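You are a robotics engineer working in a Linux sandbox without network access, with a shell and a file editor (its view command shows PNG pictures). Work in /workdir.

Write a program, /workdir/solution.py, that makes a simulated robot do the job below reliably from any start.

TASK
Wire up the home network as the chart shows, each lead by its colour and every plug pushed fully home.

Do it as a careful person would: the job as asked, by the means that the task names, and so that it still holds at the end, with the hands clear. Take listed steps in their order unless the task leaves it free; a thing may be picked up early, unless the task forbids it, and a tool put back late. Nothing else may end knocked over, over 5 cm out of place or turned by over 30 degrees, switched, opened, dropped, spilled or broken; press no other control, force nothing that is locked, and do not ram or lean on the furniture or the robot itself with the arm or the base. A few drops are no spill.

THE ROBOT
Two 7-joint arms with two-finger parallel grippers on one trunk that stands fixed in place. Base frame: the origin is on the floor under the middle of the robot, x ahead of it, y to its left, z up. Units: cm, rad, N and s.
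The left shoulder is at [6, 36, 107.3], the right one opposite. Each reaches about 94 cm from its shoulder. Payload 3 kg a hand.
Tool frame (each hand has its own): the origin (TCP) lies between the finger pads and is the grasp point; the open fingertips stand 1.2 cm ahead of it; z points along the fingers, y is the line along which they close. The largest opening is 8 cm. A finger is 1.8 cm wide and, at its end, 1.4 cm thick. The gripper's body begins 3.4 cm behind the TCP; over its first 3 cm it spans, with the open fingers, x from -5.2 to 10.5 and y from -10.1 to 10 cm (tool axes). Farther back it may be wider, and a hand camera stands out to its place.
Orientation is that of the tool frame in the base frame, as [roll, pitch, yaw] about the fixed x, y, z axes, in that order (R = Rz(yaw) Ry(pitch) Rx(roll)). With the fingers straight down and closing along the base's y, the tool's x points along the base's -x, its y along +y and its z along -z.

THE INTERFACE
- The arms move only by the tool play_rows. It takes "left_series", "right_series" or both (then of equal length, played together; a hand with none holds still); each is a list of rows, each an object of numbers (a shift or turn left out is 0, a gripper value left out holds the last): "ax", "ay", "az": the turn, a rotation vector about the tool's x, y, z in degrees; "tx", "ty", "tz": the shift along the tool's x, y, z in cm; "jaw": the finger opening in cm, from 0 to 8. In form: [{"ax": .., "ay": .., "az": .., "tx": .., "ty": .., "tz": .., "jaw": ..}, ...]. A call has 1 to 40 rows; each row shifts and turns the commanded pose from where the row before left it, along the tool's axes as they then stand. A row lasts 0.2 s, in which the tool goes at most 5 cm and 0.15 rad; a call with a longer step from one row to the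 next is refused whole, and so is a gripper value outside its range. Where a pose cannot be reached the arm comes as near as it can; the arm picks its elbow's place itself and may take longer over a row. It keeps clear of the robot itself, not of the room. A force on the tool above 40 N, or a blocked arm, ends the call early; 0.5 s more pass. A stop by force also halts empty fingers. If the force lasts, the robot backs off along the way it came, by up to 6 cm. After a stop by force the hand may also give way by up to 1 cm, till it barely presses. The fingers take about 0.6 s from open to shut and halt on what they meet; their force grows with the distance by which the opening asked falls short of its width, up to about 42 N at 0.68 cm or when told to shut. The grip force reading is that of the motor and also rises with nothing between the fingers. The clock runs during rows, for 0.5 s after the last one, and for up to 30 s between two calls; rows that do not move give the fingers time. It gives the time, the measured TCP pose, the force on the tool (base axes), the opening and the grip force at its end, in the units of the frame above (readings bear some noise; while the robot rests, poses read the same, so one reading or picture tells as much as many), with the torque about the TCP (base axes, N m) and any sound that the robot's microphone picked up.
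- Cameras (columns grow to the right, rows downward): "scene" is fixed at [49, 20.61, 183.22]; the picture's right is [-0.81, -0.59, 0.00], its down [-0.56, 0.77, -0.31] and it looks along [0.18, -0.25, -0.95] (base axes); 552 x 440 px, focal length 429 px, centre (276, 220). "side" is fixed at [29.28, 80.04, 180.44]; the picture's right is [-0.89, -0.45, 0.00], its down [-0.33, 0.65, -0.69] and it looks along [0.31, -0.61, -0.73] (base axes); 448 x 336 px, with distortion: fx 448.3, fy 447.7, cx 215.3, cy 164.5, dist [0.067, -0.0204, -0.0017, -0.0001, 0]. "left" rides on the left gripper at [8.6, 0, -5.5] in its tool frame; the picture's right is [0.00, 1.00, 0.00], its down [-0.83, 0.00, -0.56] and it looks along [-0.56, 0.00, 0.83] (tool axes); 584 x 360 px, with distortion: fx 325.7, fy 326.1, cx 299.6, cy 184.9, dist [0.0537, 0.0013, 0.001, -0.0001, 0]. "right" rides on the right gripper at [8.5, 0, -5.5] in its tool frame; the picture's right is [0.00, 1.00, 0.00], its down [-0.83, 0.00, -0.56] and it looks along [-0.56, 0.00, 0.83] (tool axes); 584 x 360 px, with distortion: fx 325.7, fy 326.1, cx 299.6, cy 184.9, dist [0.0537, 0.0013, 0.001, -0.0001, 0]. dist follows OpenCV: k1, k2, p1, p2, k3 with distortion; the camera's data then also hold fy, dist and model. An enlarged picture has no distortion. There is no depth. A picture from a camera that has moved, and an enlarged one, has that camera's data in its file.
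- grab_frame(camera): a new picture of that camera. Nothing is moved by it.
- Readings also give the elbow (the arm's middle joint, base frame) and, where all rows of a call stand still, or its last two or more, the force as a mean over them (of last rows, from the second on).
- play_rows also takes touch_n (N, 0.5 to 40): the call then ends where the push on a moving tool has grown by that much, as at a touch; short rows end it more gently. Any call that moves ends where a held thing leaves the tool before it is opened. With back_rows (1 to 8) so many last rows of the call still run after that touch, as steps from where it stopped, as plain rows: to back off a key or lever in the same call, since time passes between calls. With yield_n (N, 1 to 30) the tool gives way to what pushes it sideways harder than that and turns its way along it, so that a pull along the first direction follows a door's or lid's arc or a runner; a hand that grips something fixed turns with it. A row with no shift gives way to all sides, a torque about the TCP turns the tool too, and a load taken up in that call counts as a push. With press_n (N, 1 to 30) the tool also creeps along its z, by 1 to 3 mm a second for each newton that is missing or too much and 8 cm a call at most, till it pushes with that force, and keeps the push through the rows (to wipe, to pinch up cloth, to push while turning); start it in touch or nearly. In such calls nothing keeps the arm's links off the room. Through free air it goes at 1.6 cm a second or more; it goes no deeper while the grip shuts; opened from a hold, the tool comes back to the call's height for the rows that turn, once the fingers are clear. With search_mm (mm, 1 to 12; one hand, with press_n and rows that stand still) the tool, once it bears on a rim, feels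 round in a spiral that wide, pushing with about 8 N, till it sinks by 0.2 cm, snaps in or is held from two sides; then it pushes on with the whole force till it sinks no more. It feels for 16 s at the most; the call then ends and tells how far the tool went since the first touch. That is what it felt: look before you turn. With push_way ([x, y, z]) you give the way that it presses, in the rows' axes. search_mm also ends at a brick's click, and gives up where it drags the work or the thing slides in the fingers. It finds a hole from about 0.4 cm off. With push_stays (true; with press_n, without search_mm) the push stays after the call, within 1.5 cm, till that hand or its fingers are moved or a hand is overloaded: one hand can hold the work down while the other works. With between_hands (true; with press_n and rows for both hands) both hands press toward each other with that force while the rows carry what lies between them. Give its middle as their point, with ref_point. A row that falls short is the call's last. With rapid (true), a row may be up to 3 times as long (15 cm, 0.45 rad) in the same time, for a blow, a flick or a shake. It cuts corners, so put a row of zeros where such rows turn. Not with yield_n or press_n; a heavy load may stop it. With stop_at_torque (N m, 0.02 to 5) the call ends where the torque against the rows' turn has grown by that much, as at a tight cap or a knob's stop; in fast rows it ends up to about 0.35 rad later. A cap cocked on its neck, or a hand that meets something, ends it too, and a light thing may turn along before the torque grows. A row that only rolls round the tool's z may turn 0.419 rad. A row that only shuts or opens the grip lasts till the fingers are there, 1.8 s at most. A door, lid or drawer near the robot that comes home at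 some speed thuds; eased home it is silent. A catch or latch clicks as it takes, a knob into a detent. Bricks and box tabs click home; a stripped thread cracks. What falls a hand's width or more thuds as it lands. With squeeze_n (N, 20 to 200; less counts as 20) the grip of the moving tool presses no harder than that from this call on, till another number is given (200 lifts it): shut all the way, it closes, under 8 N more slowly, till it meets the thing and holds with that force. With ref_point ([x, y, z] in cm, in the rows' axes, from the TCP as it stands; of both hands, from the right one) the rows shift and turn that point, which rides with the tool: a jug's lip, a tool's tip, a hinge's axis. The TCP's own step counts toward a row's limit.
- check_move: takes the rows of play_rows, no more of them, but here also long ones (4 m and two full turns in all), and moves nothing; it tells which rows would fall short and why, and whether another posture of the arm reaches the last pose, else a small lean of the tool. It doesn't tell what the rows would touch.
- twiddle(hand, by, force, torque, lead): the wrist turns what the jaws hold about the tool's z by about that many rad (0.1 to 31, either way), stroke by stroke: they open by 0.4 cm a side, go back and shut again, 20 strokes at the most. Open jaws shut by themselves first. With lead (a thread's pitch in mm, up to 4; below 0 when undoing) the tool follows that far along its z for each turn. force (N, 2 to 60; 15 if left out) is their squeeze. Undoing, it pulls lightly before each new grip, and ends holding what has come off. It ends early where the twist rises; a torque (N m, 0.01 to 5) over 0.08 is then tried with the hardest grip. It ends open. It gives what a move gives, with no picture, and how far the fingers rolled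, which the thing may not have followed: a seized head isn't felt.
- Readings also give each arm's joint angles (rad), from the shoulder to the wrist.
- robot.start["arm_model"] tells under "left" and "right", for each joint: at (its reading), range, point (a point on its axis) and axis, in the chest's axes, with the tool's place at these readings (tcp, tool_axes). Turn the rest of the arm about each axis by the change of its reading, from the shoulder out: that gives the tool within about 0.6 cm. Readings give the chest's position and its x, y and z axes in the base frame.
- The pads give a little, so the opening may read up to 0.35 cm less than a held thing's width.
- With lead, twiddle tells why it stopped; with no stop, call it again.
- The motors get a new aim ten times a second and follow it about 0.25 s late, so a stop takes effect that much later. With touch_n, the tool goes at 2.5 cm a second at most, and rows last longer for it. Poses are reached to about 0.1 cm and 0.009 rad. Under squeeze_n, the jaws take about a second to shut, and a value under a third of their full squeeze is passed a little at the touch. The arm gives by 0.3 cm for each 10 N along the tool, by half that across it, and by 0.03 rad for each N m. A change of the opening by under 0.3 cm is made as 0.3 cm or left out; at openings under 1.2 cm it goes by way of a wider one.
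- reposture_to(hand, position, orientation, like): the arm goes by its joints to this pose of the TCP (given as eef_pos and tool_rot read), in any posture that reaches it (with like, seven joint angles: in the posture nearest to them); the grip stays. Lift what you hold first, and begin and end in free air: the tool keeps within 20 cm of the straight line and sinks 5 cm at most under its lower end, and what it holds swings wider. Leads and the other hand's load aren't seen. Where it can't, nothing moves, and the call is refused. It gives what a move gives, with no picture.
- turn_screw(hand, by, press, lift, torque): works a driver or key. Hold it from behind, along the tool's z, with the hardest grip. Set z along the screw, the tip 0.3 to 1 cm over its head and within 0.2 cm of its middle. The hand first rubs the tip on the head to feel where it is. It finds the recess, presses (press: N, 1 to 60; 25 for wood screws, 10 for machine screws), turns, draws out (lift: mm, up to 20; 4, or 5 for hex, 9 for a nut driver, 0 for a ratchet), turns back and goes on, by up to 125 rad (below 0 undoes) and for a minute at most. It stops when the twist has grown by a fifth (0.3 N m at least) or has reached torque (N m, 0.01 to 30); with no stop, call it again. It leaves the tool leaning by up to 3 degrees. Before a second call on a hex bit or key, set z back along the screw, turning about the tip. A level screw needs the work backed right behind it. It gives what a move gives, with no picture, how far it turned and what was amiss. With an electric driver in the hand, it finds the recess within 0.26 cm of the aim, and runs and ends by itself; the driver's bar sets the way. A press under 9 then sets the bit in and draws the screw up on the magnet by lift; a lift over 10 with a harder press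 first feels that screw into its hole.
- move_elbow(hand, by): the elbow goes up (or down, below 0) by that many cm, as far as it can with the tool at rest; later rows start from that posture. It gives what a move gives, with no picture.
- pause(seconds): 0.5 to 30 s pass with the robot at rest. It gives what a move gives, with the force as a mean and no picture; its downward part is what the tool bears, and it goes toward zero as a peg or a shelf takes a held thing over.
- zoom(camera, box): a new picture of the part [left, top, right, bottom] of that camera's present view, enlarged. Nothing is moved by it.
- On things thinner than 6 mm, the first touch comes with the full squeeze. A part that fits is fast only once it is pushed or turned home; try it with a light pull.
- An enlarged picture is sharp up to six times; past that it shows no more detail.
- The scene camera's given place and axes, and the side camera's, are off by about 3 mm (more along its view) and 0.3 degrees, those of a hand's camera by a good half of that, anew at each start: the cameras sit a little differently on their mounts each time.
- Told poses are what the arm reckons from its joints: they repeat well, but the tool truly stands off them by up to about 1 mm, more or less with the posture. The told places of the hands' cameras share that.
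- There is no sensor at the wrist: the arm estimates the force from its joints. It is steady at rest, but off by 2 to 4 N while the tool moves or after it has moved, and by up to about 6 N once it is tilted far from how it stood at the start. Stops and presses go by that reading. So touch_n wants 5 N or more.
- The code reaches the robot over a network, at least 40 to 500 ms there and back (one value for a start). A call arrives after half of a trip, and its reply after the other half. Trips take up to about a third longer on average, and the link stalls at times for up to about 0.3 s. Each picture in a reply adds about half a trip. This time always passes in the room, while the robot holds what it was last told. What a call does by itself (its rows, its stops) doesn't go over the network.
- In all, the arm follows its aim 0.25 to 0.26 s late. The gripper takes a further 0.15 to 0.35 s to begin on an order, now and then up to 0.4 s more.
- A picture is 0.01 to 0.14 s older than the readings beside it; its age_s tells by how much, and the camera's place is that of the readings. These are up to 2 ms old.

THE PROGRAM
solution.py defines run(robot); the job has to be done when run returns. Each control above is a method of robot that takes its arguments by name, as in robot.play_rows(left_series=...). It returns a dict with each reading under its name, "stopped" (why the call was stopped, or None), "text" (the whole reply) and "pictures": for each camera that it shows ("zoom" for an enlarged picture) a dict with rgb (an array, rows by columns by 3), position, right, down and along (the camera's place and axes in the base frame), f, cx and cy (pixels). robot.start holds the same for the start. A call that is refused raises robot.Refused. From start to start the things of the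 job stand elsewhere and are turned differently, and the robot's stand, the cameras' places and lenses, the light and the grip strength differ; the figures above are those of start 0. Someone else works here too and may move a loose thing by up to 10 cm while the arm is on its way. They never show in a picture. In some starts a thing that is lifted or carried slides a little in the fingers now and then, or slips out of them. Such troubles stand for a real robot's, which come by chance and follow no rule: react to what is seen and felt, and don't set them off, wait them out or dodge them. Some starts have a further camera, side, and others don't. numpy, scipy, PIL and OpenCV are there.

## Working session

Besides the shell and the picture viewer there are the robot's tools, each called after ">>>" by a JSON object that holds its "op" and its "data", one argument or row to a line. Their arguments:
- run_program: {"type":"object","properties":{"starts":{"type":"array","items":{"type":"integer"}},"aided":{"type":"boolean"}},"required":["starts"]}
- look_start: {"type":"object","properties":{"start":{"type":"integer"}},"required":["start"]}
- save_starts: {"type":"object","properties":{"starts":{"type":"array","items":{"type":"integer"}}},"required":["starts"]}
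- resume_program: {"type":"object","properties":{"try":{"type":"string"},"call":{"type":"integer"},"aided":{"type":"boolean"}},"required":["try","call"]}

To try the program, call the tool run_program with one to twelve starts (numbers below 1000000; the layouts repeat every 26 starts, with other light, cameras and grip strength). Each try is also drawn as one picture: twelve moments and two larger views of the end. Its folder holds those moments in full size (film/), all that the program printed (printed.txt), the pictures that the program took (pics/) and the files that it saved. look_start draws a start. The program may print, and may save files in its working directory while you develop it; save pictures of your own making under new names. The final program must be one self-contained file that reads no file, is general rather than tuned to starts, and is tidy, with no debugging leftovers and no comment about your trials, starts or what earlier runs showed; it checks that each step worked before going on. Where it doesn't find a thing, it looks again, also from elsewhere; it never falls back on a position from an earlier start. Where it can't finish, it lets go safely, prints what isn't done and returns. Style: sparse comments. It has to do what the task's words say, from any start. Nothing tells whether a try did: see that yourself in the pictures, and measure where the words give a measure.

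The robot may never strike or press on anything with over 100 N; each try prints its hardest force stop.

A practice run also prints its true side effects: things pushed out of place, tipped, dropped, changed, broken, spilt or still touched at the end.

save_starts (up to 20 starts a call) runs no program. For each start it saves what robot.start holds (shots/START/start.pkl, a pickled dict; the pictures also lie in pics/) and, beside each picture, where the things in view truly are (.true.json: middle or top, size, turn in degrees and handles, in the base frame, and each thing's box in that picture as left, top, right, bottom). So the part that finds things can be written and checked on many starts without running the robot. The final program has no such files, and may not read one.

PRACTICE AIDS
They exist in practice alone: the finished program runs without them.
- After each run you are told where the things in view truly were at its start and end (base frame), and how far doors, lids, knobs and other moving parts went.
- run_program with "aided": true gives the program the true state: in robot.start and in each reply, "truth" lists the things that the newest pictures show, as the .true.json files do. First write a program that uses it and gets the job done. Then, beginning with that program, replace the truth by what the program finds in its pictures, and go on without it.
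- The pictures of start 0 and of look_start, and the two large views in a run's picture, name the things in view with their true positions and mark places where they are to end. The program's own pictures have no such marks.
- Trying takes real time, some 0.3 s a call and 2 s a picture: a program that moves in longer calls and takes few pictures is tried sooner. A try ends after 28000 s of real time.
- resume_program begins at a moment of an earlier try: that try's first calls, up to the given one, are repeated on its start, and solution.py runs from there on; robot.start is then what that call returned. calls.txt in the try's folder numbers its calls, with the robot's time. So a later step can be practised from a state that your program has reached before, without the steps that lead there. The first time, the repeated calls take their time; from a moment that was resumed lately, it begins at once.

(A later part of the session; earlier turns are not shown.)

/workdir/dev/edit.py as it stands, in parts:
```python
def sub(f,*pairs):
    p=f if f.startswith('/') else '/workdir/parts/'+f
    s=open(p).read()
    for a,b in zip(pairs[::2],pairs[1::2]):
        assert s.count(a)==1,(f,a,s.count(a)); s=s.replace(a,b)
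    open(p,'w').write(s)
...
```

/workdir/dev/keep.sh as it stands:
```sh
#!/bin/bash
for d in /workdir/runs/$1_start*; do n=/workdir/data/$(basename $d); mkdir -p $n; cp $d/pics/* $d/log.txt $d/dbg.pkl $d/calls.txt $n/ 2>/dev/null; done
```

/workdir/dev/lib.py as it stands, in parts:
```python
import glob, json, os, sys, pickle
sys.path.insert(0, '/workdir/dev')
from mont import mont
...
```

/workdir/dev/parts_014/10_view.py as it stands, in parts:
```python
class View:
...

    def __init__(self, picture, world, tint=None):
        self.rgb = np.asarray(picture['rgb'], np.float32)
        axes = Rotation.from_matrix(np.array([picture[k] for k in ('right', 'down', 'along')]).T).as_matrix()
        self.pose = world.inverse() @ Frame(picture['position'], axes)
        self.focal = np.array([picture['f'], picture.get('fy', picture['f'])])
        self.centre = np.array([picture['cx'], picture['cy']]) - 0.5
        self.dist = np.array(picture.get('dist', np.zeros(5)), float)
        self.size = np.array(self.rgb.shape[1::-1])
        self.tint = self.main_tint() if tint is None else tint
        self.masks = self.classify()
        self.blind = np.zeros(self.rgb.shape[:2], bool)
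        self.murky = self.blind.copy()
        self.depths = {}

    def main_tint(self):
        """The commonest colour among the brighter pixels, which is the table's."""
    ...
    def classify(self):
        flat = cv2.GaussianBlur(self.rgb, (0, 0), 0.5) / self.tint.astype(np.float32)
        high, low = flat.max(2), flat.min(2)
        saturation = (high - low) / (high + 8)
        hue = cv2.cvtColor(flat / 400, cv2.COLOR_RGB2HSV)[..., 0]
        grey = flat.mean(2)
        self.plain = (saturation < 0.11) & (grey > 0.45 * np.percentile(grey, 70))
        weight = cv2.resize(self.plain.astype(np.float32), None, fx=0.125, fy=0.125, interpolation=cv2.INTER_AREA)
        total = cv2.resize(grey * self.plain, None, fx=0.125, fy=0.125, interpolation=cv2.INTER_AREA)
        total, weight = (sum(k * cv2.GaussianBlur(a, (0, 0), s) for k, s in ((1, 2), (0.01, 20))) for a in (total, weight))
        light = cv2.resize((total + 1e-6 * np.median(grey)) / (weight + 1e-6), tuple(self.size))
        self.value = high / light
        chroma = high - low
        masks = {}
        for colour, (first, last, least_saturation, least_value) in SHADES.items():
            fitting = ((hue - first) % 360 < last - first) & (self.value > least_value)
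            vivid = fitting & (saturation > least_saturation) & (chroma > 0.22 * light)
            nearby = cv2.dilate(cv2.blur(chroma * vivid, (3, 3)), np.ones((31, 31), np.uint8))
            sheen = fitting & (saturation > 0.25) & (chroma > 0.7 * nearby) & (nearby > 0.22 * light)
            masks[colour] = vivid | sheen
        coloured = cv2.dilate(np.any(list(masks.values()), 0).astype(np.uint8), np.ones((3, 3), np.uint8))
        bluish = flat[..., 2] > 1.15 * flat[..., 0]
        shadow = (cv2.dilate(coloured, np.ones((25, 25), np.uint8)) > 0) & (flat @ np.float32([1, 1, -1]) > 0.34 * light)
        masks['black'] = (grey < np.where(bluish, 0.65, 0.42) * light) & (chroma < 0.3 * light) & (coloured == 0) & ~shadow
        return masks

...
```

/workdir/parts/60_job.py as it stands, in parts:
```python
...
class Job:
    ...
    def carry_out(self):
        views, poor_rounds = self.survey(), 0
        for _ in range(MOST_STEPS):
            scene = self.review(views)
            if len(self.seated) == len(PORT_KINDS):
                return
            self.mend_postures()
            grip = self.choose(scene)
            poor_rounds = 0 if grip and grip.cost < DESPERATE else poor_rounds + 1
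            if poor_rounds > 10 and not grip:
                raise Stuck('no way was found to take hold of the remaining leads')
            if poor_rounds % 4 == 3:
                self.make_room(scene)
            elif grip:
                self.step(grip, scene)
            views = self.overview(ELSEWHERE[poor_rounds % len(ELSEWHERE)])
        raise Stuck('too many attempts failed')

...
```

View /workdir/v/a.png

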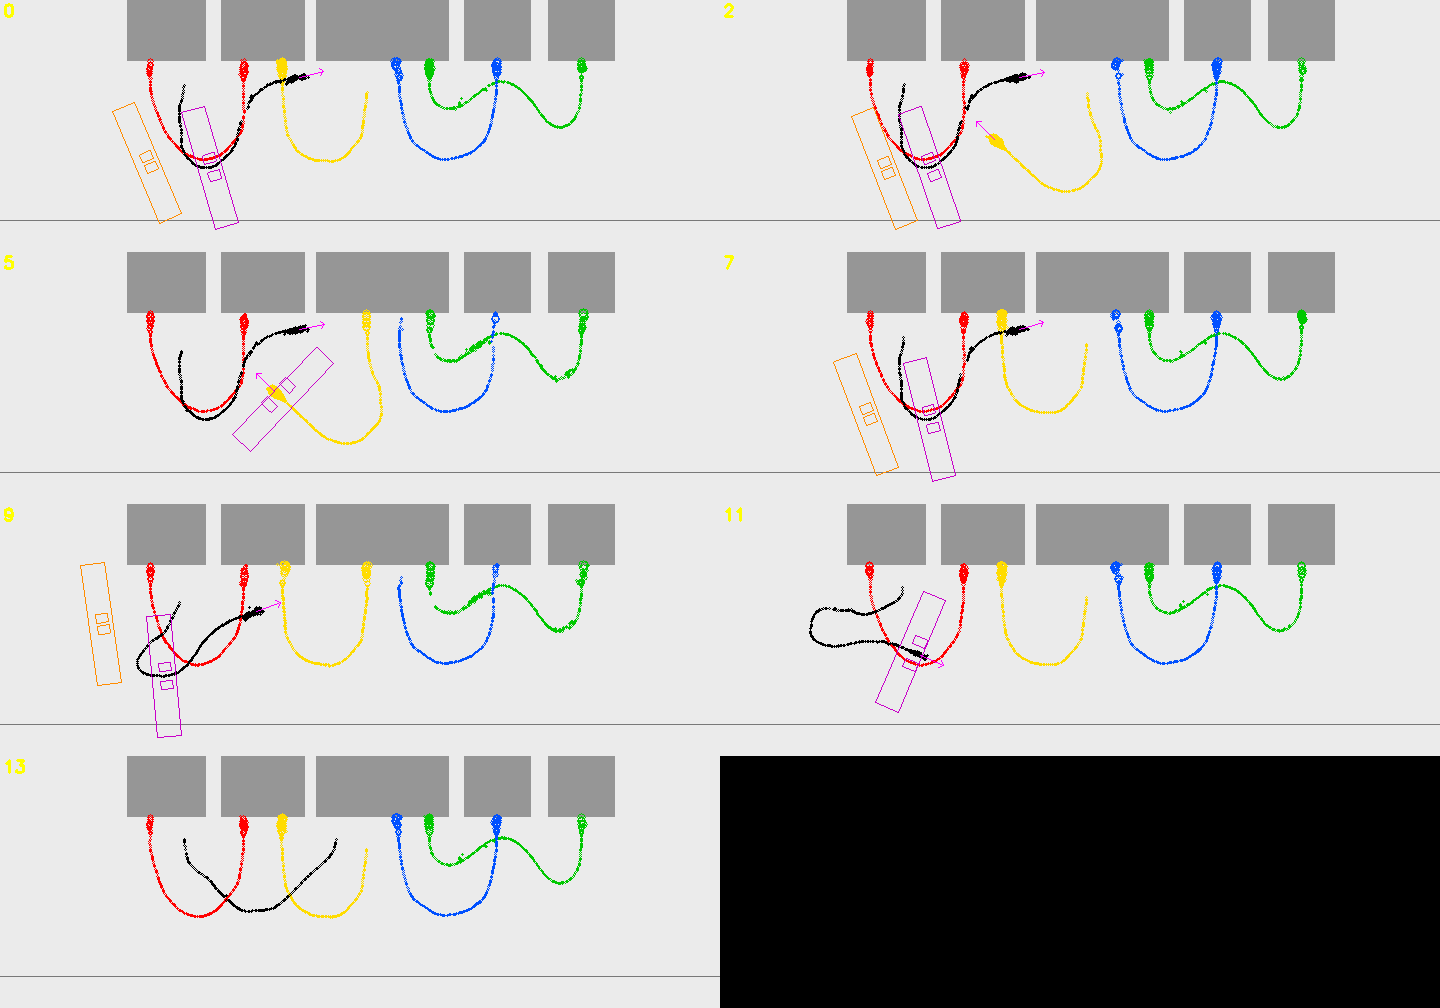

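```bash
cd /workdir; python3 - <<'E'
import sys; sys.path.insert(0,'/workdir/dev')
from edit import *
sub('60_job.py',"poor_rounds % 4 == 3","poor_rounds % 5 == 4","poor_rounds > 10 and","poor_rounds > 12 and")
sub('10_view.py',"picture, world, tint=None):","picture, world):","""        self.tint = self.main_tint() if tint is None else tint
""","","self.tint.astype(np.float32)","self.main_tint().astype(np.float32)")
E
grep -n "tint" parts/*.py dev/lib.py | grep -v "^parts/10"; cat parts/20_ports.py; cat dev/build.py
```

```text
def lead_area(views):
    """How far ahead the coloured leads lie, and the level at which all pictures show them in the same place."""
    levels = np.arange(40.0, min(view.pose.origin[2] for view in views) - 10, 0.25)
    places, votes = [], []
    for (a, b), colour in itertools.product(itertools.permutations(views, 2), COLOURS[:4]):
        uv = np.argwhere(a.masks[colour])[::4, ::-1]
        if len(uv):
            places.append(a.meet(uv, 2, levels[:, None]))
            votes.append(sample(cv2.GaussianBlur(b.masks[colour].astype(np.float32), (0, 0), 2), b.project(places[-1])[0]))
    if not votes:
        raise Stuck('no leads are in sight')
    places, votes = np.concatenate(places, 1), np.concatenate(votes, 1)
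    best = np.argmax(votes.sum(1))
    agreed = places[best, votes[best] > 0.3 * votes[best].max()]
    return np.median(np.unique(np.round(agreed), axis=0)[:, 0]), levels[best] - 0.5


def port_response(view, centres, kind, across):
    """How clearly the picture shows a dark hole in an even, bright plate at each of the centres."""
    grey = cv2.GaussianBlur(view.rgb.mean(2), (0, 0), 0.4) + 12
    rim = [(a * 0.95, b * 0.72) for a in (-1, -0.5, 0, 0.5, 1) for b in (-1, 0, 1) if abs(a) == 1 or b]
    hole = [(0, 0)]
    (hole if kind == 'lan' else rim).extend([(-0.4, 0), (0.4, 0)] if kind == 'lan' else [(-0.62, 0), (0.62, 0)])
    uv = view.project(centres)[0]
    step_across, step_up = (view.project(centres + d)[0] - uv for d in (across, UP))
    rim, hole = ([sample(grey, uv + a * step_across + b * step_up) for a, b in part] for part in (rim, hole))
    return np.clip((np.min(rim, 0) - np.max(hole, 0)) / (np.max(rim, 0) + 1), 0, 1)


def port_spots(view, level):
    """Likely ports, as places at the given level with their kind and score."""
    eye = view.pose.origin
    centres = lattice(eye[0] + np.arange(10, 55, 0.1), eye[1] + np.arange(-35, 35, 0.1), [level])[:, :, 0]
    scores = np.array([port_response(view, centres, kind, Y) for kind in SHAPES])
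    best = cv2.GaussianBlur(scores.max(0), (0, 0), 1.2)
    peaks = np.argwhere((best == ndimage.maximum_filter(best, 25)) & (best > 0.15))
    return [(centres[i, j], list(SHAPES)[np.argmax(scores[:, i, j])], best[i, j]) for i, j in peaks]


def port_outline(kind):
    """Points on the hole's edge, across and up, with their outward normals."""
    if kind == 'power':
        normals = np.array([along(a)[:2] for a in range(0, 360, 20)])
        return 0.34 * normals, normals
    spread = np.linspace(-0.6, 0.6, 5)
    pairs = [((s, t), (s, 0)) for s in (-1, 1) for t in spread] + [((t, s), (0, s)) for s in (-1, 1) for t in spread]
    points, normals = np.array(pairs).transpose(1, 0, 2)
    return points * SLOT / 2, normals


def centre_port(view, centre, kind, across):
    """Moves a port's centre within the face till the picture is symmetric about it."""
    points, normals = port_outline(kind)
    plane = np.array([across, UP])
    grey = cv2.GaussianBlur(view.rgb.mean(2), (0, 0), 0.5)
    reach = np.linspace(-0.3, 0.3, 13)[:, None, None]
    for _ in range(6):
        profiles = sample(grey, view.project(centre + (points + reach * normals) @ plane)[0])
        dark, bright = np.percentile(profiles[0], 30), np.median(profiles[-1])
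        edges = 0.6 * np.clip((bright - profiles) / max(bright - dark, 1), 0, 1).mean(0)
        shift = np.linalg.lstsq(np.c_[normals, np.ones(len(normals))], edges, rcond=None)[0][:2]
        centre = centre + shift @ plane
    return centre


def triangulate(sights):
    """The point nearest to all (eye, point) lines of sight."""
    squash = [np.eye(3) - np.outer(unit(p - eye), unit(p - eye)) for eye, p in sights]
    return np.linalg.lstsq(sum(squash), sum(m @ eye for m, (eye, _) in zip(squash, sights)), rcond=None)[0]


def ports_at(views, level):
    """The ports from left to right, or None if they aren't all seen in a row near that level."""
    spots = [(view, *spot) for view in views for spot in port_spots(view, level)]
    groups = []
    for spot in sorted(spots, key=lambda s: -s[3]):
        near = [g for g in groups if np.all(np.abs(g[0][1] - spot[1]) < (2.0, 1.5, 1))]
        if not near:
            groups.append([spot])
        elif all(spot[0] is not other[0] for other in near[0]):
            near[0].append(spot)
    groups = [g for g in groups if len(g) > 1]
    if len(groups) < len(PORT_KINDS):
        return None
    places = np.array([np.mean([s[1] for s in g], 0) for g in groups])
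    weights = np.array([sum(s[3] for s in g) for g in groups])
    lines = [np.linalg.norm(np.cross(places - a, unit(b - a)), axis=1) < 1 for a, b in itertools.combinations(places, 2)]
    in_line = max(lines, key=lambda line: weights[line].sum())
    chosen = sorted(np.argsort(-weights * in_line)[:len(PORT_KINDS)], key=lambda i: -places[i, 1])
    kinds = [max(SHAPES, key=lambda k: sum(s[3] for s in groups[i] if s[2] == k)) for i in chosen]
    if kinds != PORT_KINDS or not in_line[chosen].all() or np.diff(places[chosen, 1]).max() > -3.5:
        return None
    across = unit(places[chosen[0]] - places[chosen[-1]])
    return np.array([triangulate([(s[0].pose.origin, centre_port(s[0], s[1], kind, across)) for s in groups[i]])
                     for i, kind in zip(chosen, kinds)])


def find_ports(views, table):
    for offset in (0, 0.7, -0.7, 1.4, -1.4):
        ports = ports_at(views, table + PORT_HEIGHT + offset)
        if ports is not None:
            return ports_at(views, np.median(ports[:, 2]))
    return None


def calibrate(views, ports):
    """Fits a level row of ports, and how each hand's camera sits, to all sightings.

    Gives the row frame, the ports in it and each camera's correction.
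    """
    across = unit(ports[0] - ports[-1])
    sights = []
    for view, (index, kind) in itertools.product(views, enumerate(PORT_KINDS)):
        centre = centre_port(view, ports[index], kind, across)
        if np.linalg.norm(centre - ports[index]) < 0.7 and port_response(view, centre, kind, across) > 0.15:
            sights.append((view, index, unit(view.pose.into(centre))))

    def unpack(v):
        row = Frame(ports[0] - PORT_HEIGHT * UP + v[:3], turn(UP, heading_of(across) - 90 + v[3]))
        places = np.outer(np.r_[0, v[4:13] + (ports[1:] - ports[0]) @ across], Y) + PORT_HEIGHT * UP
        eyes = {hand: Frame(e[:3], Rotation.from_rotvec(e[3:], degrees=True).as_matrix())
                for hand, e in zip(HANDS, v[13:].reshape(2, 6))}
        return row, places, eyes

    def errors(v):
        row, places, eyes = unpack(v)
        misses = [np.cross(ray, (view.pose @ eyes[view.hand]).into(row.out(places[index]))) for view, index, ray in sights]
        return np.r_[np.ravel(misses) / 0.08, v[13:] / 0.17, v[:13] / 5]

    return unpack(least_squares(errors, np.zeros(25), loss='soft_l1').x)


def table_end(views, line, way, limit):
    """How far from a line on the table its colour ends in the given direction."""
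    spans = np.arange(0, limit, 0.25)
    grid = line + spans[:, None, None] * way
    changes = []
    for view in views:
        uv = view.project(grid)[0]
        shown = sample(view.blind.astype(np.float32), uv, 1.0) < 0.1
        colours = np.ma.array(np.log(sample(view.rgb, uv) + 10), mask=np.repeat(~shown[..., None], 3, -1))
        change = np.linalg.norm(np.ma.median(colours[4:] - colours[:-4], 1).filled(0), axis=1)
        changes.append(np.ma.array(change, mask=(shown[4:] & shown[:-4]).mean(1) < 0.25))
    ended = np.ma.mean(np.ma.array(changes), 0).filled(0) > 0.2
    return spans[3 + np.argmax(ended)] if ended.any() else limit


class Bench:
    """What stands fixed: the ports, the devices' cases and the table's outline."""

    def __init__(self, ports, views):
        self.ports = ports
        self.middle = (ports[0] + ports[-1]) / 2 * Y
        self.devices, first = [], 0
        for _, kinds, overhang, height in DEVICES:
            left, right = ports[first, 1], ports[first + len(kinds) - 1, 1]
            self.devices.append(((0, right - overhang, 0), (DEVICE_DEPTH, left + overhang, height)))
            first += len(kinds)
        front = 10 + table_end(views, np.linspace(ports[0], ports[-1], 150) * Y - 10 * X, -X, 30)
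        left, right = (port[1] + side * (8 + table_end(views, np.linspace(-front * X, -X, 60) + (port[1] + 8 * side) * Y, side * Y, 22))
                       for port, side in ((ports[0], 1), (ports[-1], -1)))
        self.table = ((-front, right), (DEVICE_DEPTH, left))

    def inland(self, points):
        """How far points lie inside the table's outline."""
        return -box_distance(np.asarray(points)[..., :2], *self.table)

    def mark_murk(self, view):
        """Marks where the background is too dark to tell a black lead."""
        uv = lattice(*(np.arange(0, n, 4) + 1.5 for n in view.size[::-1]))[..., ::-1]
        off_table = (self.inland(view.meet(uv, 2, 0.0)) < 0.3) | (view.rays(uv)[..., 2] > -0.1)
        view.murky = cv2.resize(off_table.astype(np.uint8), tuple(view.size)) > 0
        for low, high in self.devices:
            view.murky |= view.cover(corners(np.subtract(low, (0.3, 1.0, 0)), np.add(high, (0, 1.0, 0.3))), 1)
import glob, sys
parts = sorted(glob.glob('/workdir/parts/*.py'))
src = ''.join(open(f).read() for f in parts)
for extra in sys.argv[1:]:
    src += '\n\n' + open(extra).read()
open('/workdir/solution.py', 'w').write(src)
compile(src, 'solution.py', 'exec')
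print(len(src.splitlines()), 'lines')
```

```bash
cd /workdir; python3 dev/build.py dev/dbg.py; python3 dev/smoke.py 2>&1 | tail -3; df -h /workdir | tail -1
```

```text
1541 lines
smoke ok  red~+ red~+ red~+ gre~+ gre9!plug!tip+ gre~+ U0 U1 yel3!take Q
/dev/vda        252G  6.4G   75G   8% /
```

>>> {"op": "run_program", "data": {
  "starts": [24,25,27,28,30,32,47,39,48,41,29,31],
  "aided": true
}}

```text
start 24: the program ran to its end; ended at 1125 s after 644 calls; force stops 0; side effects: none; picture: runs/017_start24/film.png
truly, at the start (base frame, cm): red lead middle [70.7, 11.0, 74.3]; red plug middle [70.4, 30.2, 74.6], turned 5.0 degrees; red plug middle [73.6, -7.9, 74.6], turned -175.0 degrees; black lead middle [58.7, 8.6, 74.3]; black plug middle [61.0, 27.9, 74.6], turned 4.0 degrees; black plug middle [63.5, -10.3, 74.6], turned -176.0 degrees; yellow lead middle [66.6, 19.0, 74.3]; yellow plug middle [68.0, 38.4, 74.6], turned 1.0 degrees; yellow plug middle [68.7, -0.2, 74.6], turned -179.0 degrees; blue lead middle [67.3, -33.4, 74.3]; blue plug middle [69.6, -14.1, 74.6], turned -1.0 degrees; blue plug middle [69.0, -52.7, 74.6], turned 179.0 degrees; green lead middle [62.4, -42.0, 74.7]; green plug middle [60.9, -22.3, 74.6], turned 15.0 degrees; green plug middle [71.0, -59.6, 74.6], turned -165.0 degrees
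truly, at the end (base frame, cm): red lead middle [69.2, 16.8, 76.9]; red plug middle [76.6, 27.3, 78.1], turned 91.0 degrees; red plug middle [76.6, 11.7, 78.3], turned -90.0 degrees; black lead middle [66.9, 9.0, 76.5]; black plug middle [76.6, 21.7, 78.2], turned -89.0 degrees; black plug middle [76.6, -3.7, 78.2], turned -91.0 degrees; yellow lead middle [66.6, -1.3, 76.1]; yellow plug middle [76.8, 5.3, 78.2], turned -90.0 degrees; yellow plug middle [76.8, -8.8, 78.2], turned -92.0 degrees; blue lead middle [66.7, -22.7, 76.2]; blue plug middle [76.8, -14.1, 78.2], turned -90.0 degrees; blue plug middle [76.8, -30.5, 78.2], turned -90.0 degrees; green lead middle [68.0, -34.0, 76.7]; green plug middle [76.8, -19.3, 78.2], turned -89.0 degrees; green plug middle [76.8, -44.5, 78.2], turned -90.0 degrees
 red~ blu~ yel5 yel~ yel3 gre9 gre~ gre7 bla1 blu6 blu~ Q blu~ blu8++!plug blu8 red2!take red2!take red2++!plug red~ bla4 red0+ red~ red2+ real 2301

start 25: the program did not end by itself; ended at 241 s after 150 calls; force stops 0; side effects: none; picture: runs/017_start25/film.png
truly, at the start (base frame, cm): red lead middle [70.3, 11.1, 74.3]; red plug middle [73.1, 30.0, 74.6], turned -5.0 degrees; red plug middle [70.0, -8.1, 74.6], turned 175.0 degrees; black lead middle [59.7, 0.1, 74.4]; black plug middle [59.0, 19.2, 74.7], turned 14.0 degrees; black plug middle [67.4, -17.5, 74.6], turned -167.0 degrees; yellow lead middle [60.6, 9.7, 74.3]; yellow plug middle [67.4, 27.7, 74.6], turned -13.0 degrees; yellow plug middle [57.1, -9.1, 74.7], turned 160.0 degrees; blue lead middle [62.3, -39.7, 74.3]; blue plug middle [58.3, -20.7, 74.6], turned 18.0 degrees; blue plug middle [70.1, -57.5, 74.6], turned -162.0 degrees; green lead middle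 [68.0, -46.5, 74.3]; green plug middle [64.9, -27.5, 74.6], turned 13.0 degrees; green plug middle [73.5, -65.1, 74.6], turned -167.0 degrees
truly, at the end (base frame, cm): red lead middle [63.6, 15.5, 74.4]; red plug middle [65.3, 34.1, 74.6], turned -12.0 degrees; red plug middle [68.7, -2.5, 74.6], turned -161.0 degrees; black lead middle [59.5, 0.2, 74.4]; black plug middle [57.8, 19.5, 74.7], turned 18.0 degrees; black plug middle [67.4, -17.5, 74.6], turned -167.0 degrees; yellow lead middle [60.6, 9.7, 74.3]; yellow plug middle [67.4, 27.7, 74.6], turned -13.0 degrees; yellow plug middle [57.1, -9.1, 74.7], turned 161.0 degrees; blue lead middle [66.7, -27.3, 76.2]; blue plug middle [76.8, -19.1, 78.2], turned -90.0 degrees; blue plug middle [76.8, -35.5, 78.2], turned -90.0 degrees; green lead middle [67.4, -35.2, 76.2]; green plug middle [76.8, -24.3, 78.2], turned -90.0 degrees; green plug middle [76.8, -49.5, 78.2], turned -90.0 degrees

start 27: the program ran to its end; ended at 990 s after 557 calls; force stops 0; side effects: none; picture: runs/017_start27/film.png
truly, at the start (base frame, cm): red lead middle [66.8, 10.5, 74.3]; red plug middle [70.6, 29.3, 74.6], turned -8.0 degrees; red plug middle [65.6, -8.6, 74.6], turned 172.0 degrees; black lead middle [59.3, 19.3, 74.3]; black plug middle [64.3, 38.1, 74.6], turned -5.0 degrees; black plug middle [61.5, 0.0, 74.6], turned 176.0 degrees; yellow lead middle [58.5, 13.5, 74.4]; yellow plug middle [65.7, 31.3, 74.6], turned -18.0 degrees; yellow plug middle [55.6, -5.5, 74.6], turned 165.0 degrees; blue lead middle [69.8, -21.0, 74.3]; blue plug middle [68.6, -1.6, 74.6], turned 9.0 degrees; blue plug middle [74.9, -39.7, 74.6], turned -171.0 degrees; green lead middle [62.5, -34.8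, 74.3]; green plug middle [62.0, -15.1, 74.6], turned 13.0 degrees; green plug middle [70.8, -52.7, 74.6], turned -167.0 degrees
truly, at the end (base frame, cm): red lead middle [66.9, 23.7, 76.2]; red plug middle [76.6, 32.3, 78.2], turned -89.0 degrees; red plug middle [76.6, 16.7, 78.2], turned -90.0 degrees; black lead middle [67.0, 14.3, 76.1]; black plug middle [76.6, 26.6, 78.1], turned -88.0 degrees; black plug middle [76.6, 1.4, 78.2], turned -93.0 degrees; yellow lead middle [66.7, 2.4, 76.2]; yellow plug middle [76.8, 10.2, 78.3], turned -88.0 degrees; yellow plug middle [76.7, -3.9, 78.2], turned -89.0 degrees; blue lead middle [66.8, -17.6, 76.2]; blue plug middle [76.8, -9.1, 78.2], turned -90.0 degrees; blue plug middle [76.8, -25.5, 78.2], turned -90.0 degrees; green lead middle [66.7, -26.8, 75.9]; green plug middle [76.8, -14.3, 78.2], turned -89.0 degrees; green plug middle [76.8, -39.5, 78.2], turned -92.0 degrees
 blu~ red2 red0+ gre9 gre~ gre~ gre7 blu~ bla4 Q bla~ bla~ bla1!take bla1+ yel5 yel~ yel~ yel~ yel3 blu6 blu8 real 1888

start 28: the program ran to its end; ended at 1081 s after 657 calls; force stops 0; side effects: none; picture: runs/017_start28/film.png
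truly, at the start (base frame, cm): red lead middle [72.6, 23.6, 74.3]; red plug middle [73.2, 42.8, 74.6], turned 2.0 degrees; red plug middle [74.7, 4.6, 74.6], turned -178.0 degrees; black lead middle [58.4, 22.5, 74.4]; black plug middle [58.6, 41.9, 74.6], turned 10.0 degrees; black plug middle [65.3, 4.3, 74.6], turned -170.0 degrees; yellow lead middle [62.6, 12.1, 74.3]; yellow plug middle [67.2, 31.0, 74.6], turned -9.0 degrees; yellow plug middle [61.4, -7.2, 74.6], turned 171.0 degrees; blue lead middle [72.9, -32.6, 74.3]; blue plug middle [71.0, -13.3, 74.6], turned 12.0 degrees; blue plug middle [78.7, -51.1, 74.6], turned -169.0 degrees; green lead middle [65.3, -27.2, 74.3]; green plug middle [65.4, -7.5, 74.6], turned 11.0 degrees; green plug middle [73.0, -45.3, 74.6], turned -169.0 degrees
truly, at the end (base frame, cm): red lead middle [70.3, 19.8, 77.4]; red plug middle [76.6, 32.3, 78.2], turned -89.0 degrees; red plug middle [76.6, 16.7, 78.2], turned -89.0 degrees; black lead middle [67.0, 14.1, 76.4]; black plug middle [76.6, 26.7, 78.2], turned -90.0 degrees; black plug middle [76.6, 1.4, 78.2], turned -91.0 degrees; yellow lead middle [66.7, 3.9, 76.0]; yellow plug middle [76.8, 10.4, 78.2], turned -90.0 degrees; yellow plug middle [76.8, -3.8, 78.2], turned -91.0 degrees; blue lead middle [66.9, -17.3, 76.6]; blue plug middle [76.8, -9.1, 78.2], turned 90.0 degrees; blue plug middle [76.8, -25.5, 78.2], turned 90.0 degrees; green lead middle [66.8, -27.1, 75.8]; green plug middle [76.8, -14.3, 78.2], turned -89.0 degrees; green plug middle [76.8, -39.4, 78.2], turned -91.0 degrees
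 ? ? ? ? red~ ? ? gre~ Q ? red0 red2 yel5 yel~ yel3 ? bla4 bla1 gre9 ? gre7 ? ? ? ? ? blu~ blu~ blu6 blu8 real 1903

start 30: the program ran to its end; ended at 763 s after 501 calls; force stops 0; side effects: none; picture: runs/017_start30/film.png
truly, at the start (base frame, cm): red lead middle [68.7, 25.7, 74.3]; red plug middle [71.7, 44.6, 74.6], turned -5.0 degrees; red plug middle [68.2, 6.5, 74.6], turned 175.0 degrees; black lead middle [55.6, 30.3, 74.3]; black plug middle [63.0, 48.5, 74.6], turned -11.0 degrees; black plug middle [55.5, 10.7, 74.6], turned 174.0 degrees; yellow lead middle [57.6, 24.6, 74.3]; yellow plug middle [58.9, 44.0, 74.7], turned 3.0 degrees; yellow plug middle [59.2, 5.3, 74.6], turned 178.0 degrees; blue lead middle [71.7, -18.3, 74.3]; blue plug middle [71.6, 1.1, 74.6], turned 6.0 degrees; blue plug middle [75.7, -37.2, 74.6], turned -174.0 degrees; green lead middle [62.9, -20.5, 74.3]; green plug middle [65.5, -0.9, 74.6], turned 4.0 degrees; green plug middle [68.2, -39.4, 74.6], turned -176.0 degrees
truly, at the end (base frame, cm): red lead middle [66.8, 34.3, 76.2]; red plug middle [76.6, 42.3, 78.2], turned -89.0 degrees; red plug middle [76.5, 26.7, 78.2], turned -89.0 degrees; black lead middle [67.0, 24.1, 76.5]; black plug middle [76.6, 36.7, 78.2], turned -90.0 degrees; black plug middle [76.6, 11.3, 78.2], turned -91.0 degrees; yellow lead middle [66.6, 13.6, 76.1]; yellow plug middle [76.8, 20.3, 78.2], turned -90.0 degrees; yellow plug middle [76.7, 6.1, 78.2], turned -91.0 degrees; blue lead middle [66.7, -7.3, 76.1]; blue plug middle [76.8, 0.9, 78.2], turned -89.0 degrees; blue plug middle [76.8, -15.5, 78.2], turned -90.0 degrees; green lead middle [66.6, -16.9, 76.2]; green plug middle [76.8, -4.3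, 78.2], turned -90.0 degrees; green plug middle [76.7, -29.5, 78.2], turned -91.0 degrees
 blu~ red~ blu6 blu~ blu8 gre9+ gre~ gre~ gre7 red0 red2+ yel5 yel~ yel3!take yel3!take yel3+ bla4 bla1+ real 1466

start 32: the program ran to its end; ended at 735 s after 417 calls; force stops 0; side effects: none; picture: runs/017_start32/film.png
truly, at the start (base frame, cm): red lead middle [72.8, 14.2, 74.3]; red plug middle [75.1, 33.2, 74.6], turned -3.0 degrees; red plug middle [73.0, -5.0, 74.6], turned 177.0 degrees; black lead middle [64.9, 16.5, 74.3]; black plug middle [67.1, 35.9, 74.6], turned 4.0 degrees; black plug middle [69.8, -2.3, 74.6], turned -176.0 degrees; yellow lead middle [55.6, 9.9, 74.3]; yellow plug middle [59.9, 28.8, 74.6], turned -7.0 degrees; yellow plug middle [54.9, -9.4, 74.6], turned 172.0 degrees; blue lead middle [69.0, -34.0, 74.3]; blue plug middle [71.0, -14.7, 74.6], turned 0.0 degrees; blue plug middle [71.0, -53.3, 74.6], turned 180.0 degrees; green lead middle [57.6, -33.1, 74.3]; green plug middle [63.4, -14.3, 74.6], turned -5.0 degrees; green plug middle [59.8, -52.7, 74.6], turned 175.0 degrees
truly, at the end (base frame, cm): red lead middle [66.9, 19.5, 76.2]; red plug middle [76.6, 27.3, 78.3], turned -90.0 degrees; red plug middle [76.6, 11.7, 78.2], turned -90.0 degrees; black lead middle [67.1, 9.1, 75.9]; black plug middle [76.6, 21.7, 78.1], turned -89.0 degrees; black plug middle [76.6, -3.7, 78.2], turned -91.0 degrees; yellow lead middle [66.6, -1.7, 76.1]; yellow plug middle [76.8, 5.3, 78.2], turned -91.0 degrees; yellow plug middle [76.7, -8.9, 78.2], turned -91.0 degrees; blue lead middle [66.7, -22.4, 76.2]; blue plug middle [76.8, -14.1, 78.2], turned -89.0 degrees; blue plug middle [76.8, -30.5,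 78.2], turned -91.0 degrees; green lead middle [66.7, -31.9, 76.1]; green plug middle [76.7, -19.3, 78.3], turned -90.0 degrees; green plug middle [76.8, -44.4, 78.2], turned -91.0 degrees
 red~ red~ blu~ bla1 bla4 blu6 blu8 gre9 gre~ gre7 yel5+ yel3+ red2+ red0 real 1556

start 47: the program ran to its end; ended at 867 s after 475 calls; force stops 0; side effects: none; picture: runs/017_start47/film.png
truly, at the start (base frame, cm): red lead middle [70.5, 31.9, 74.3]; red plug middle [71.6, 51.1, 74.6], turned 0.0 degrees; red plug middle [71.9, 12.8, 74.6], turned -180.0 degrees; black lead middle [65.5, 17.6, 74.3]; black plug middle [62.0, 36.8, 74.6], turned -2.0 degrees; black plug middle [60.4, -1.4, 74.6], turned 178.0 degrees; yellow lead middle [61.5, 27.4, 74.3]; yellow plug middle [67.0, 46.0, 74.6], turned -11.0 degrees; yellow plug middle [59.6, 8.1, 74.6], turned 169.0 degrees; blue lead middle [75.3, -23.6, 74.3]; blue plug middle [71.1, -4.2, 74.6], turned 18.0 degrees; blue plug middle [82.9, -41.0, 74.6], turned -162.0 degrees; green lead middle [60.7, -18.2, 74.3]; green plug middle [66.5, 0.6, 74.6], turned -5.0 degrees; green plug middle [62.9, -37.8, 74.6], turned 175.0 degrees
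truly, at the end (base frame, cm): red lead middle [66.8, 34.4, 76.3]; red plug middle [76.6, 42.3, 78.2], turned -90.0 degrees; red plug middle [76.6, 26.7, 78.3], turned -90.0 degrees; black lead middle [67.3, 23.7, 76.2]; black plug middle [76.6, 36.7, 78.2], turned -90.0 degrees; black plug middle [76.6, 11.3, 78.2], turned -89.0 degrees; yellow lead middle [66.6, 13.3, 76.2]; yellow plug middle [76.8, 20.3, 78.3], turned -89.0 degrees; yellow plug middle [76.8, 6.1, 78.2], turned -90.0 degrees; blue lead middle [67.3, -8.4, 76.1]; blue plug middle [76.8, 0.9, 78.2], turned -89.0 degrees; blue plug middle [76.8, -15.5, 78.2], turned -90.0 degrees; green lead middle [66.7, -16.9, 76.1]; green plug middle [76.8, -4.3, 78.2], turned -90.0 degrees; green plug middle [76.8, -29.4, 78.2], turned -90.0 degrees
 ? blu~ red0 blu6 blu8 bla4 yel5 gre9 gre~ gre7 yel~ red~ yel~ bla1 red2 yel3+ real 1540

start 39: the program ran to its end; ended at 831 s after 553 calls; force stops 0; side effects: none; picture: runs/017_start39/film.png
truly, at the start (base frame, cm): red lead middle [62.9, 12.1, 74.3]; red plug middle [64.9, 31.0, 74.6], turned 0.0 degrees; red plug middle [63.7, -6.9, 74.6], turned 179.0 degrees; black lead middle [67.4, 16.3, 74.3]; black plug middle [69.9, 35.5, 74.6], turned 9.0 degrees; black plug middle [71.2, -2.8, 74.6], turned -179.0 degrees; yellow lead middle [73.2, 10.0, 74.3]; yellow plug middle [74.3, 29.3, 74.6], turned 2.0 degrees; yellow plug middle [75.5, -9.2, 74.6], turned -178.0 degrees; blue lead middle [59.5, -21.3, 74.3]; blue plug middle [55.7, -2.3, 74.6], turned 17.0 degrees; blue plug middle [67.2, -39.1, 74.6], turned -163.0 degrees; green lead middle [72.4, -28.0, 74.3]; green plug middle [67.5, -9.0, 74.6], turned 1.0 degrees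; green plug middle [68.4, -47.5, 74.6], turned -179.0 degrees
truly, at the end (base frame, cm): red lead middle [66.8, 24.5, 76.4]; red plug middle [76.6, 32.3, 78.2], turned -90.0 degrees; red plug middle [76.6, 16.7, 78.2], turned -90.0 degrees; black lead middle [67.1, 14.1, 76.0]; black plug middle [76.6, 26.7, 78.2], turned -90.0 degrees; black plug middle [76.6, 1.3, 78.2], turned -91.0 degrees; yellow lead middle [66.7, 3.2, 76.2]; yellow plug middle [76.8, 10.3, 78.2], turned -89.0 degrees; yellow plug middle [76.8, -3.9, 78.2], turned -90.0 degrees; blue lead middle [66.7, -17.3, 76.1]; blue plug middle [76.8, -9.1, 78.2], turned -89.0 degrees; blue plug middle [76.8, -25.5, 78.2], turned -90.0 degrees; green lead middle [71.2, -28.0, 76.0]; green plug middle [76.8, -14.3, 78.2], turned -90.0 degrees; green plug middle [76.7, -39.5, 78.2], turned -90.0 degrees
 yel~ gre7 gre9 bla~ bla4 bla~ bla~ bla1!take blu~ bla1!take red0 yel5 yel~!take yel~ yel3!take red2+ yel3 bla1 blu6 blu8 real 1618

start 48: the program ran to its end; ended at 1281 s after 635 calls; force stops 1, the hardest at 41 N; side effects: none; picture: runs/017_start48/film.png
truly, at the start (base frame, cm): red lead middle [71.5, 16.7, 74.3]; red plug middle [70.0, 35.8, 74.6], turned 7.0 degrees; red plug middle [75.3, -2.2, 74.6], turned -172.0 degrees; black lead middle [65.4, 9.7, 74.4]; black plug middle [75.4, 25.6, 74.6], turned -23.0 degrees; black plug middle [64.1, -9.0, 74.6], turned 166.0 degrees; yellow lead middle [56.7, 12.5, 74.3]; yellow plug middle [57.4, 31.8, 74.6], turned 3.0 degrees; yellow plug middle [59.4, -6.8, 74.6], turned -177.0 degrees; blue lead middle [61.4, -18.5, 74.7]; blue plug middle [58.0, 0.5, 74.6], turned 15.0 degrees; blue plug middle [68.2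, -36.7, 74.6], turned -165.0 degrees; green lead middle [62.2, -33.5, 74.3]; green plug middle [67.7, -14.6, 74.6], turned -5.0 degrees; green plug middle [64.5, -53.1, 74.6], turned 175.0 degrees
truly, at the end (base frame, cm): red lead middle [66.8, 24.7, 76.1]; red plug middle [76.6, 32.3, 78.2], turned -90.0 degrees; red plug middle [76.6, 16.7, 78.2], turned -90.0 degrees; black lead middle [67.9, 13.7, 76.8]; black plug middle [76.6, 26.7, 78.2], turned 90.0 degrees; black plug middle [76.6, 1.3, 78.2], turned 5.0 degrees; yellow lead middle [67.6, 6.6, 76.5]; yellow plug middle [76.7, 10.4, 78.2], turned -92.0 degrees; yellow plug middle [76.8, -3.8, 78.2], turned -91.0 degrees; blue lead middle [66.8, -17.2, 76.6]; blue plug middle [76.8, -9.1, 78.2], turned -90.0 degrees; blue plug middle [76.8, -25.5, 78.2], turned -90.0 degrees; green lead middle [66.6, -26.8, 76.1]; green plug middle [76.8, -14.3, 78.2], turned -89.0 degrees; green plug middle [76.8, -39.4, 78.2], turned -92.0 degrees
 red~ gre9 gre~ gre7 red2+ red0 bla~ blu~ blu~ yel5+ yel3++!plug yel~ yel~ yel3 bla~ blu~ bla1 bla4++!plug bla4 blu6 blu~ blu8 real 2385

start 41: the program ran to its end; ended at 828 s after 487 calls; force stops 0; side effects: none; picture: runs/017_start41/film.png
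truly, at the start (base frame, cm): red lead middle [75.0, 12.8, 74.3]; red plug middle [77.9, 31.7, 74.6], turned -5.0 degrees; red plug middle [74.7, -6.4, 74.6], turned 175.0 degrees; black lead middle [62.3, -3.2, 74.4]; black plug middle [68.4, 15.0, 74.6], turned 0.0 degrees; black plug middle [62.6, -22.4, 74.6], turned 173.0 degrees; yellow lead middle [67.0, 11.0, 74.3]; yellow plug middle [69.4, 30.2, 74.6], turned -2.0 degrees; yellow plug middle [68.4, -8.3, 74.6], turned 179.0 degrees; blue lead middle [69.5, -35.9, 74.3]; blue plug middle [73.3, -16.9, 74.6], turned -5.0 degrees; blue plug middle [69.7, -55.3, 74.6], turned 175.0 degrees; green lead middle [66.5, -46.4, 74.4]; green plug middle [73.8, -28.1, 74.6], turned -11.0 degrees; green plug middle [67.1, -66.1, 74.6], turned 170.0 degrees
truly, at the end (base frame, cm): red lead middle [67.8, 12.0, 76.2]; red plug middle [76.6, 22.3, 78.2], turned -90.0 degrees; red plug middle [76.6, 6.7, 78.2], turned -89.0 degrees; black lead middle [67.0, 4.7, 76.7]; black plug middle [76.6, 16.7, 78.1], turned -88.0 degrees; black plug middle [76.6, -8.6, 78.2], turned -91.0 degrees; yellow lead middle [67.6, -4.0, 76.5]; yellow plug middle [76.8, 0.4, 78.2], turned -91.0 degrees; yellow plug middle [76.8, -13.8, 78.2], turned -91.0 degrees; blue lead middle [66.8, -27.3, 76.1]; blue plug middle [76.8, -19.1, 78.2], turned -90.0 degrees; blue plug middle [76.8, -35.4, 78.2], turned -91.0 degrees; green lead middle [66.7, -36.9, 76.1]; green plug middle [76.8, -24.3, 78.2], turned -90.0 degrees; green plug middle [76.8, -49.5, 78.2], turned -90.0 degrees
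 red~ blu~ gre~ yel~ blu6 blu8 yel3 yel~ red0 red2+ yel5 bla~ gre9 gre7 bla4 bla~ bla1+ real 1699

start 29: the program ran to its end; ended at 771 s after 517 calls; force stops 0; side effects: none; picture: runs/017_start29/film.png
truly, at the start (base frame, cm): red lead middle [68.0, 22.8, 74.3]; red plug middle [69.8, 41.9, 74.6], turned -2.0 degrees; red plug middle [68.7, 3.7, 74.6], turned 178.0 degrees; black lead middle [59.8, 16.8, 74.3]; black plug middle [61.5, 36.2, 74.6], turned 5.0 degrees; black plug middle [65.1, -1.9, 74.6], turned -175.0 degrees; yellow lead middle [72.7, 32.3, 74.3]; yellow plug middle [75.1, 51.5, 74.6], turned -2.0 degrees; yellow plug middle [73.9, 12.9, 74.6], turned 178.0 degrees; blue lead middle [70.1, -23.0, 74.3]; blue plug middle [74.1, -4.0, 74.6], turned -6.0 degrees; blue plug middle [70.1, -42.4, 74.6], turned 174.0 degrees; green lead middle [55.3, -22.8, 74.3]; green plug middle [60.8, -3.9, 74.6], turned -4.0 degrees; green plug middle [57.8, -42.4, 74.6], turned 175.0 degrees
truly, at the end (base frame, cm): red lead middle [66.7, 30.2, 77.7]; red plug middle [76.6, 37.3, 78.2], turned -35.0 degrees; red plug middle [76.6, 21.7, 78.2], turned 92.0 degrees; black lead middle [67.2, 19.4, 76.0]; black plug middle [76.6, 31.7, 78.2], turned -88.0 degrees; black plug middle [76.6, 6.4, 78.2], turned -93.0 degrees; yellow lead middle [67.0, 10.0, 76.0]; yellow plug middle [76.8, 15.4, 78.2], turned -91.0 degrees; yellow plug middle [76.8, 1.2, 78.2], turned -91.0 degrees; blue lead middle [66.8, -12.3, 76.1]; blue plug middle [76.8, -4.1, 78.2], turned -89.0 degrees; blue plug middle [76.8, -20.5, 78.2], turned -90.0 degrees; green lead middle [66.7, -21.9, 76.1]; green plug middle [76.8, -9.3, 78.2], turned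 -90.0 degrees; green plug middle [76.8, -34.5, 78.2], turned -90.0 degrees
 yel3 blu~ yel5 red~ bla~ blu6 blu8 gre9 gre7 bla1+ bla~ bla4 red0 red~ red~!take red~ red~ red2 real 1656

start 31: the program ran to its end; ended at 741 s after 488 calls; force stops 0; side effects: none; picture: runs/017_start31/film.png
truly, at the start (base frame, cm): red lead middle [72.2, 12.9, 74.3]; red plug middle [72.8, 32.1, 74.6], turned 2.0 degrees; red plug middle [74.1, -6.2, 74.6], turned -178.0 degrees; black lead middle [52.3, 12.1, 74.2]; black plug middle [56.2, 31.2, 74.6], turned -1.0 degrees; black plug middle [55.5, -7.0, 74.6], turned 179.0 degrees; yellow lead middle [66.2, 13.7, 74.3]; yellow plug middle [66.9, 33.1, 74.6], turned 3.0 degrees; yellow plug middle [69.0, -5.5, 74.6], turned -177.0 degrees; blue lead middle [67.6, -32.7, 74.3]; blue plug middle [70.8, -13.6, 74.6], turned -4.0 degrees; blue plug middle [68.3, -52.1, 74.6], turned 176.0 degrees; green lead middle [61.1, -40.3, 74.3]; green plug middle [63.7, -20.8, 74.6], turned 4.0 degrees; green plug middle [66.4, -59.3, 74.6], turned -176.0 degrees
truly, at the end (base frame, cm): red lead middle [66.8, 19.5, 76.2]; red plug middle [76.6, 27.3, 78.2], turned -90.0 degrees; red plug middle [76.6, 11.7, 78.2], turned -90.0 degrees; black lead middle [67.0, 8.9, 76.5]; black plug middle [76.6, 21.7, 78.2], turned -90.0 degrees; black plug middle [76.6, -3.7, 78.2], turned -90.0 degrees; yellow lead middle [66.6, -1.9, 76.1]; yellow plug middle [76.7, 5.3, 78.2], turned -89.0 degrees; yellow plug middle [76.8, -8.9, 78.2], turned -91.0 degrees; blue lead middle [66.7, -22.3, 76.2]; blue plug middle [76.8, -14.1, 78.2], turned -90.0 degrees; blue plug middle [76.8, -30.5, 78.2], turned -90.0 degrees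; green lead middle [66.7, -32.1, 76.1]; green plug middle [76.8, -19.3, 78.2], turned -89.0 degrees; green plug middle [76.8, -44.5, 78.2], turned -91.0 degrees
 red~ blu~ yel3 red~ gre9 gre7 blu~ blu6 blu~ Q blu8 yel5 red0 red~ red2 bla4 bla~ bla1 real 1392
```

```bash
cd /workdir; dev/keep.sh 017; ls -la runs/017_start25; cat runs/017_start25/printed.txt | tail; tail -3 runs/017_start25/calls.txt; tail -12 runs/017_start25/log.txt | cut -c1-250; python3 dev/summ.py 017
```

```text
total 1600
drwxr-xr-x  4 agent agent    4096 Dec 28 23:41 .
drwxr-xr-x 79 agent agent    4096 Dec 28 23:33 ..
-rw-r--r--  1 agent agent    3175 Jan  1  1970 calls.txt
-rw-r--r--  1 agent agent  188207 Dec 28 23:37 dbg.pkl
drwxr-xr-x  2 agent agent    4096 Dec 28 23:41 film
-rw-r--r--  1 agent agent 1332455 Jan  1  1970 film.png
-rw-r--r--  1 agent agent   10905 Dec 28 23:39 log.txt
drwxr-xr-x  2 agent agent    4096 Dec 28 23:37 pics
-rw-r--r--  1 agent agent       0 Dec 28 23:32 printed.txt
-rw-r--r--  1 agent agent   80068 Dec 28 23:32 solution.py
148 235.2 s play_rows
149 237.5 s play_rows
150 241.3 s play_rows
   #141 t209 r 1 [-11.76 -68.56   1.39 -79.61  25.61  -0.09] w 1.4 F [ 3. -1.  2.]     q0.9,1.1,-0.9
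  TAKE True
   #142 t216 r 13 [ -8.92 -62.7    8.   -36.41  11.97   0.21] w 1.4 F [ 1. -0. -1.] {'touch_n': 9}    q0.7,0.8,-0.8
   #143 t221 r 13 [ -6.55 -57.78   4.85  -0.02  30.31   0.32] w 1.4 F [ 4.  1. -0.] {'touch_n': 9}    q0.1,0.7,0.1
   #144 t224 r 5 [ -4.65 -57.91   4.77   0.21  30.19  -0.21] w 1.4 F [ 3.  1. -1.] {'touch_n': 8}    q0.2,0.8,-0.1
   #145 t229 r 5 [ -2.77 -57.87   4.88   0.04  27.9   -0.21] w 1.4 F [ 1. -1.  1.] {'press_n': 28, 'search_mm': 4} stopped in row 5 (right hand): it sank and bears again, or is held from two sides; the commanded pose is now the measured one  snap q0.
      TEXT ['the right tool went since the first touch: [0.73, -0.01, 0.11]']
  PLUGIN True
  LETGO
   #146 t230 r 1 [ -2.67 -57.87   4.85   0.1   28.02  -0.09] w 2.59 F [ 3.  0. -0.]     q0.3,0.8,-0.2
   #147 t234 r 6 [ -3.78 -57.84  10.92   0.03  28.02  -0.21] w 2.59 F [2. 1. 0.] {'touch_n': 9}    q0.4,0.7,-0.4
   #148 t235 r 5 [ -3.68 -57.84  15.06   0.33  -0.11  -0.32] w 2.59 F [ 3. -1.  0.]     q0.6,0.7,-0.7
24 r2301  0:red~ 2:blu~ 5:yel5[s] 7:yel~ 9:yel3 11:gre9 13:gre~ 15:gre7 17:bla1 19:blu6 21:blu~ Q 23:blu~ 25:blu8++!P 27:blu8 29:red2!T 31:red2!T 33:red2++!P 35:red~ 37:bla4 39:red0+ 41:red~ 43:red2+
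25 r326  0:gre9 2:red~ 4:gre7 6:blu6 8:blu8
27 r1888  0:blu~ 2:red2 4:red0+ 6:gre9 8:gre~ 10:gre~ 12:gre7 14:blu~ 16:bla4 Q 18:bla~ 20:bla~ 22:bla1!T 24:bla1+ 26:yel5 28:yel~ 30:yel~ 32:yel~ 34:yel3 36:blu6 38:blu8
28 r1903  0:? 2:? 4:? 6:? 8:red~ 10:? 12:? 14:gre~ Q 16:? 18:red0 20:red2 22:yel5 24:yel~ 26:yel3 28:? 30:bla4 32:bla1 34:gre9 36:? 38:gre7 40:? 42:? 44:? 46:? 48:? 50:blu~ 52:blu~ 54:blu6 56:blu8
29 r1656  0:yel3 2:blu~ 4:yel5 6:red~ 8:bla~ 10:blu6 12:blu8 14:gre9 16:gre7 18:bla1+ 20:bla~ 22:bla4 24:red0 26:red= 28:red~!T 32:red~ 34:red~ 36:red2
30 r1466  0:blu~ 2:red~ 4:blu6 6:blu~ 8:blu8 10:gre9+ 12:gre~ 14:gre~ 16:gre7 18:red0 20:red2+ 22:yel5 24:yel~ 26:yel3!T 28:yel3!T 30:yel3+ 32:bla4 34:bla1+
31 r1392  0:red~ 2:blu~ 4:yel3 6:red~ 8:gre9 10:gre7 12:blu~ 14:blu6 16:blu~ Q 18:blu8 20:yel5 22:red0 24:red~ 26:red2 28:bla4 30:bla~ 32:bla1
32 r1556  0:red~ 2:red~ 4:blu~ 6:bla1 8:bla4 10:blu6 12:blu8 14:gre9 16:gre~ 18:gre7 20:yel5+[s] 22:yel3+ 24:red2+ 26:red0
39 r1617  0:yel~ 2:gre7 4:gre9 6:bla~ 8:bla4 10:bla~ 12:bla~ 14:bla1!T 16:blu~ 18:bla1!T 20:red0 22:yel5 24:yel~!T 26:yel~ 28:yel3!T 30:red2+ 32:yel3 34:bla1 36:blu6 38:blu8
41 r1699  0:red~ 2:blu~ 4:gre~ 6:yel~ 8:blu6 10:blu8 12:yel3 14:yel~ 16:red0 18:red2+ 20:yel5 22:bla~ 24:gre9 26:gre7 28:bla4 30:bla~ 32:bla1+
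47 r1540  0:? 4:blu~ 7:red0 9:blu6 11:blu8 13:bla4 15:yel5 17:gre9 19:gre~ 21:gre7 23:yel~ 25:red~ 27:yel~ 29:bla1 31:red2 33:yel3+
48 r2385  0:red~ 2:gre9 4:gre~ 6:gre7 8:red2+ 10:red0 12:bla~ 14:blu~ 16:blu~ 18:yel5+ 20:yel3++!P 22:yel~ 24:yel~ 26:yel3 28:bla~ 30:blu~ 32:bla1 34:bla4++!P 36:bla4 38:blu6 40:blu~ 42:blu8
```

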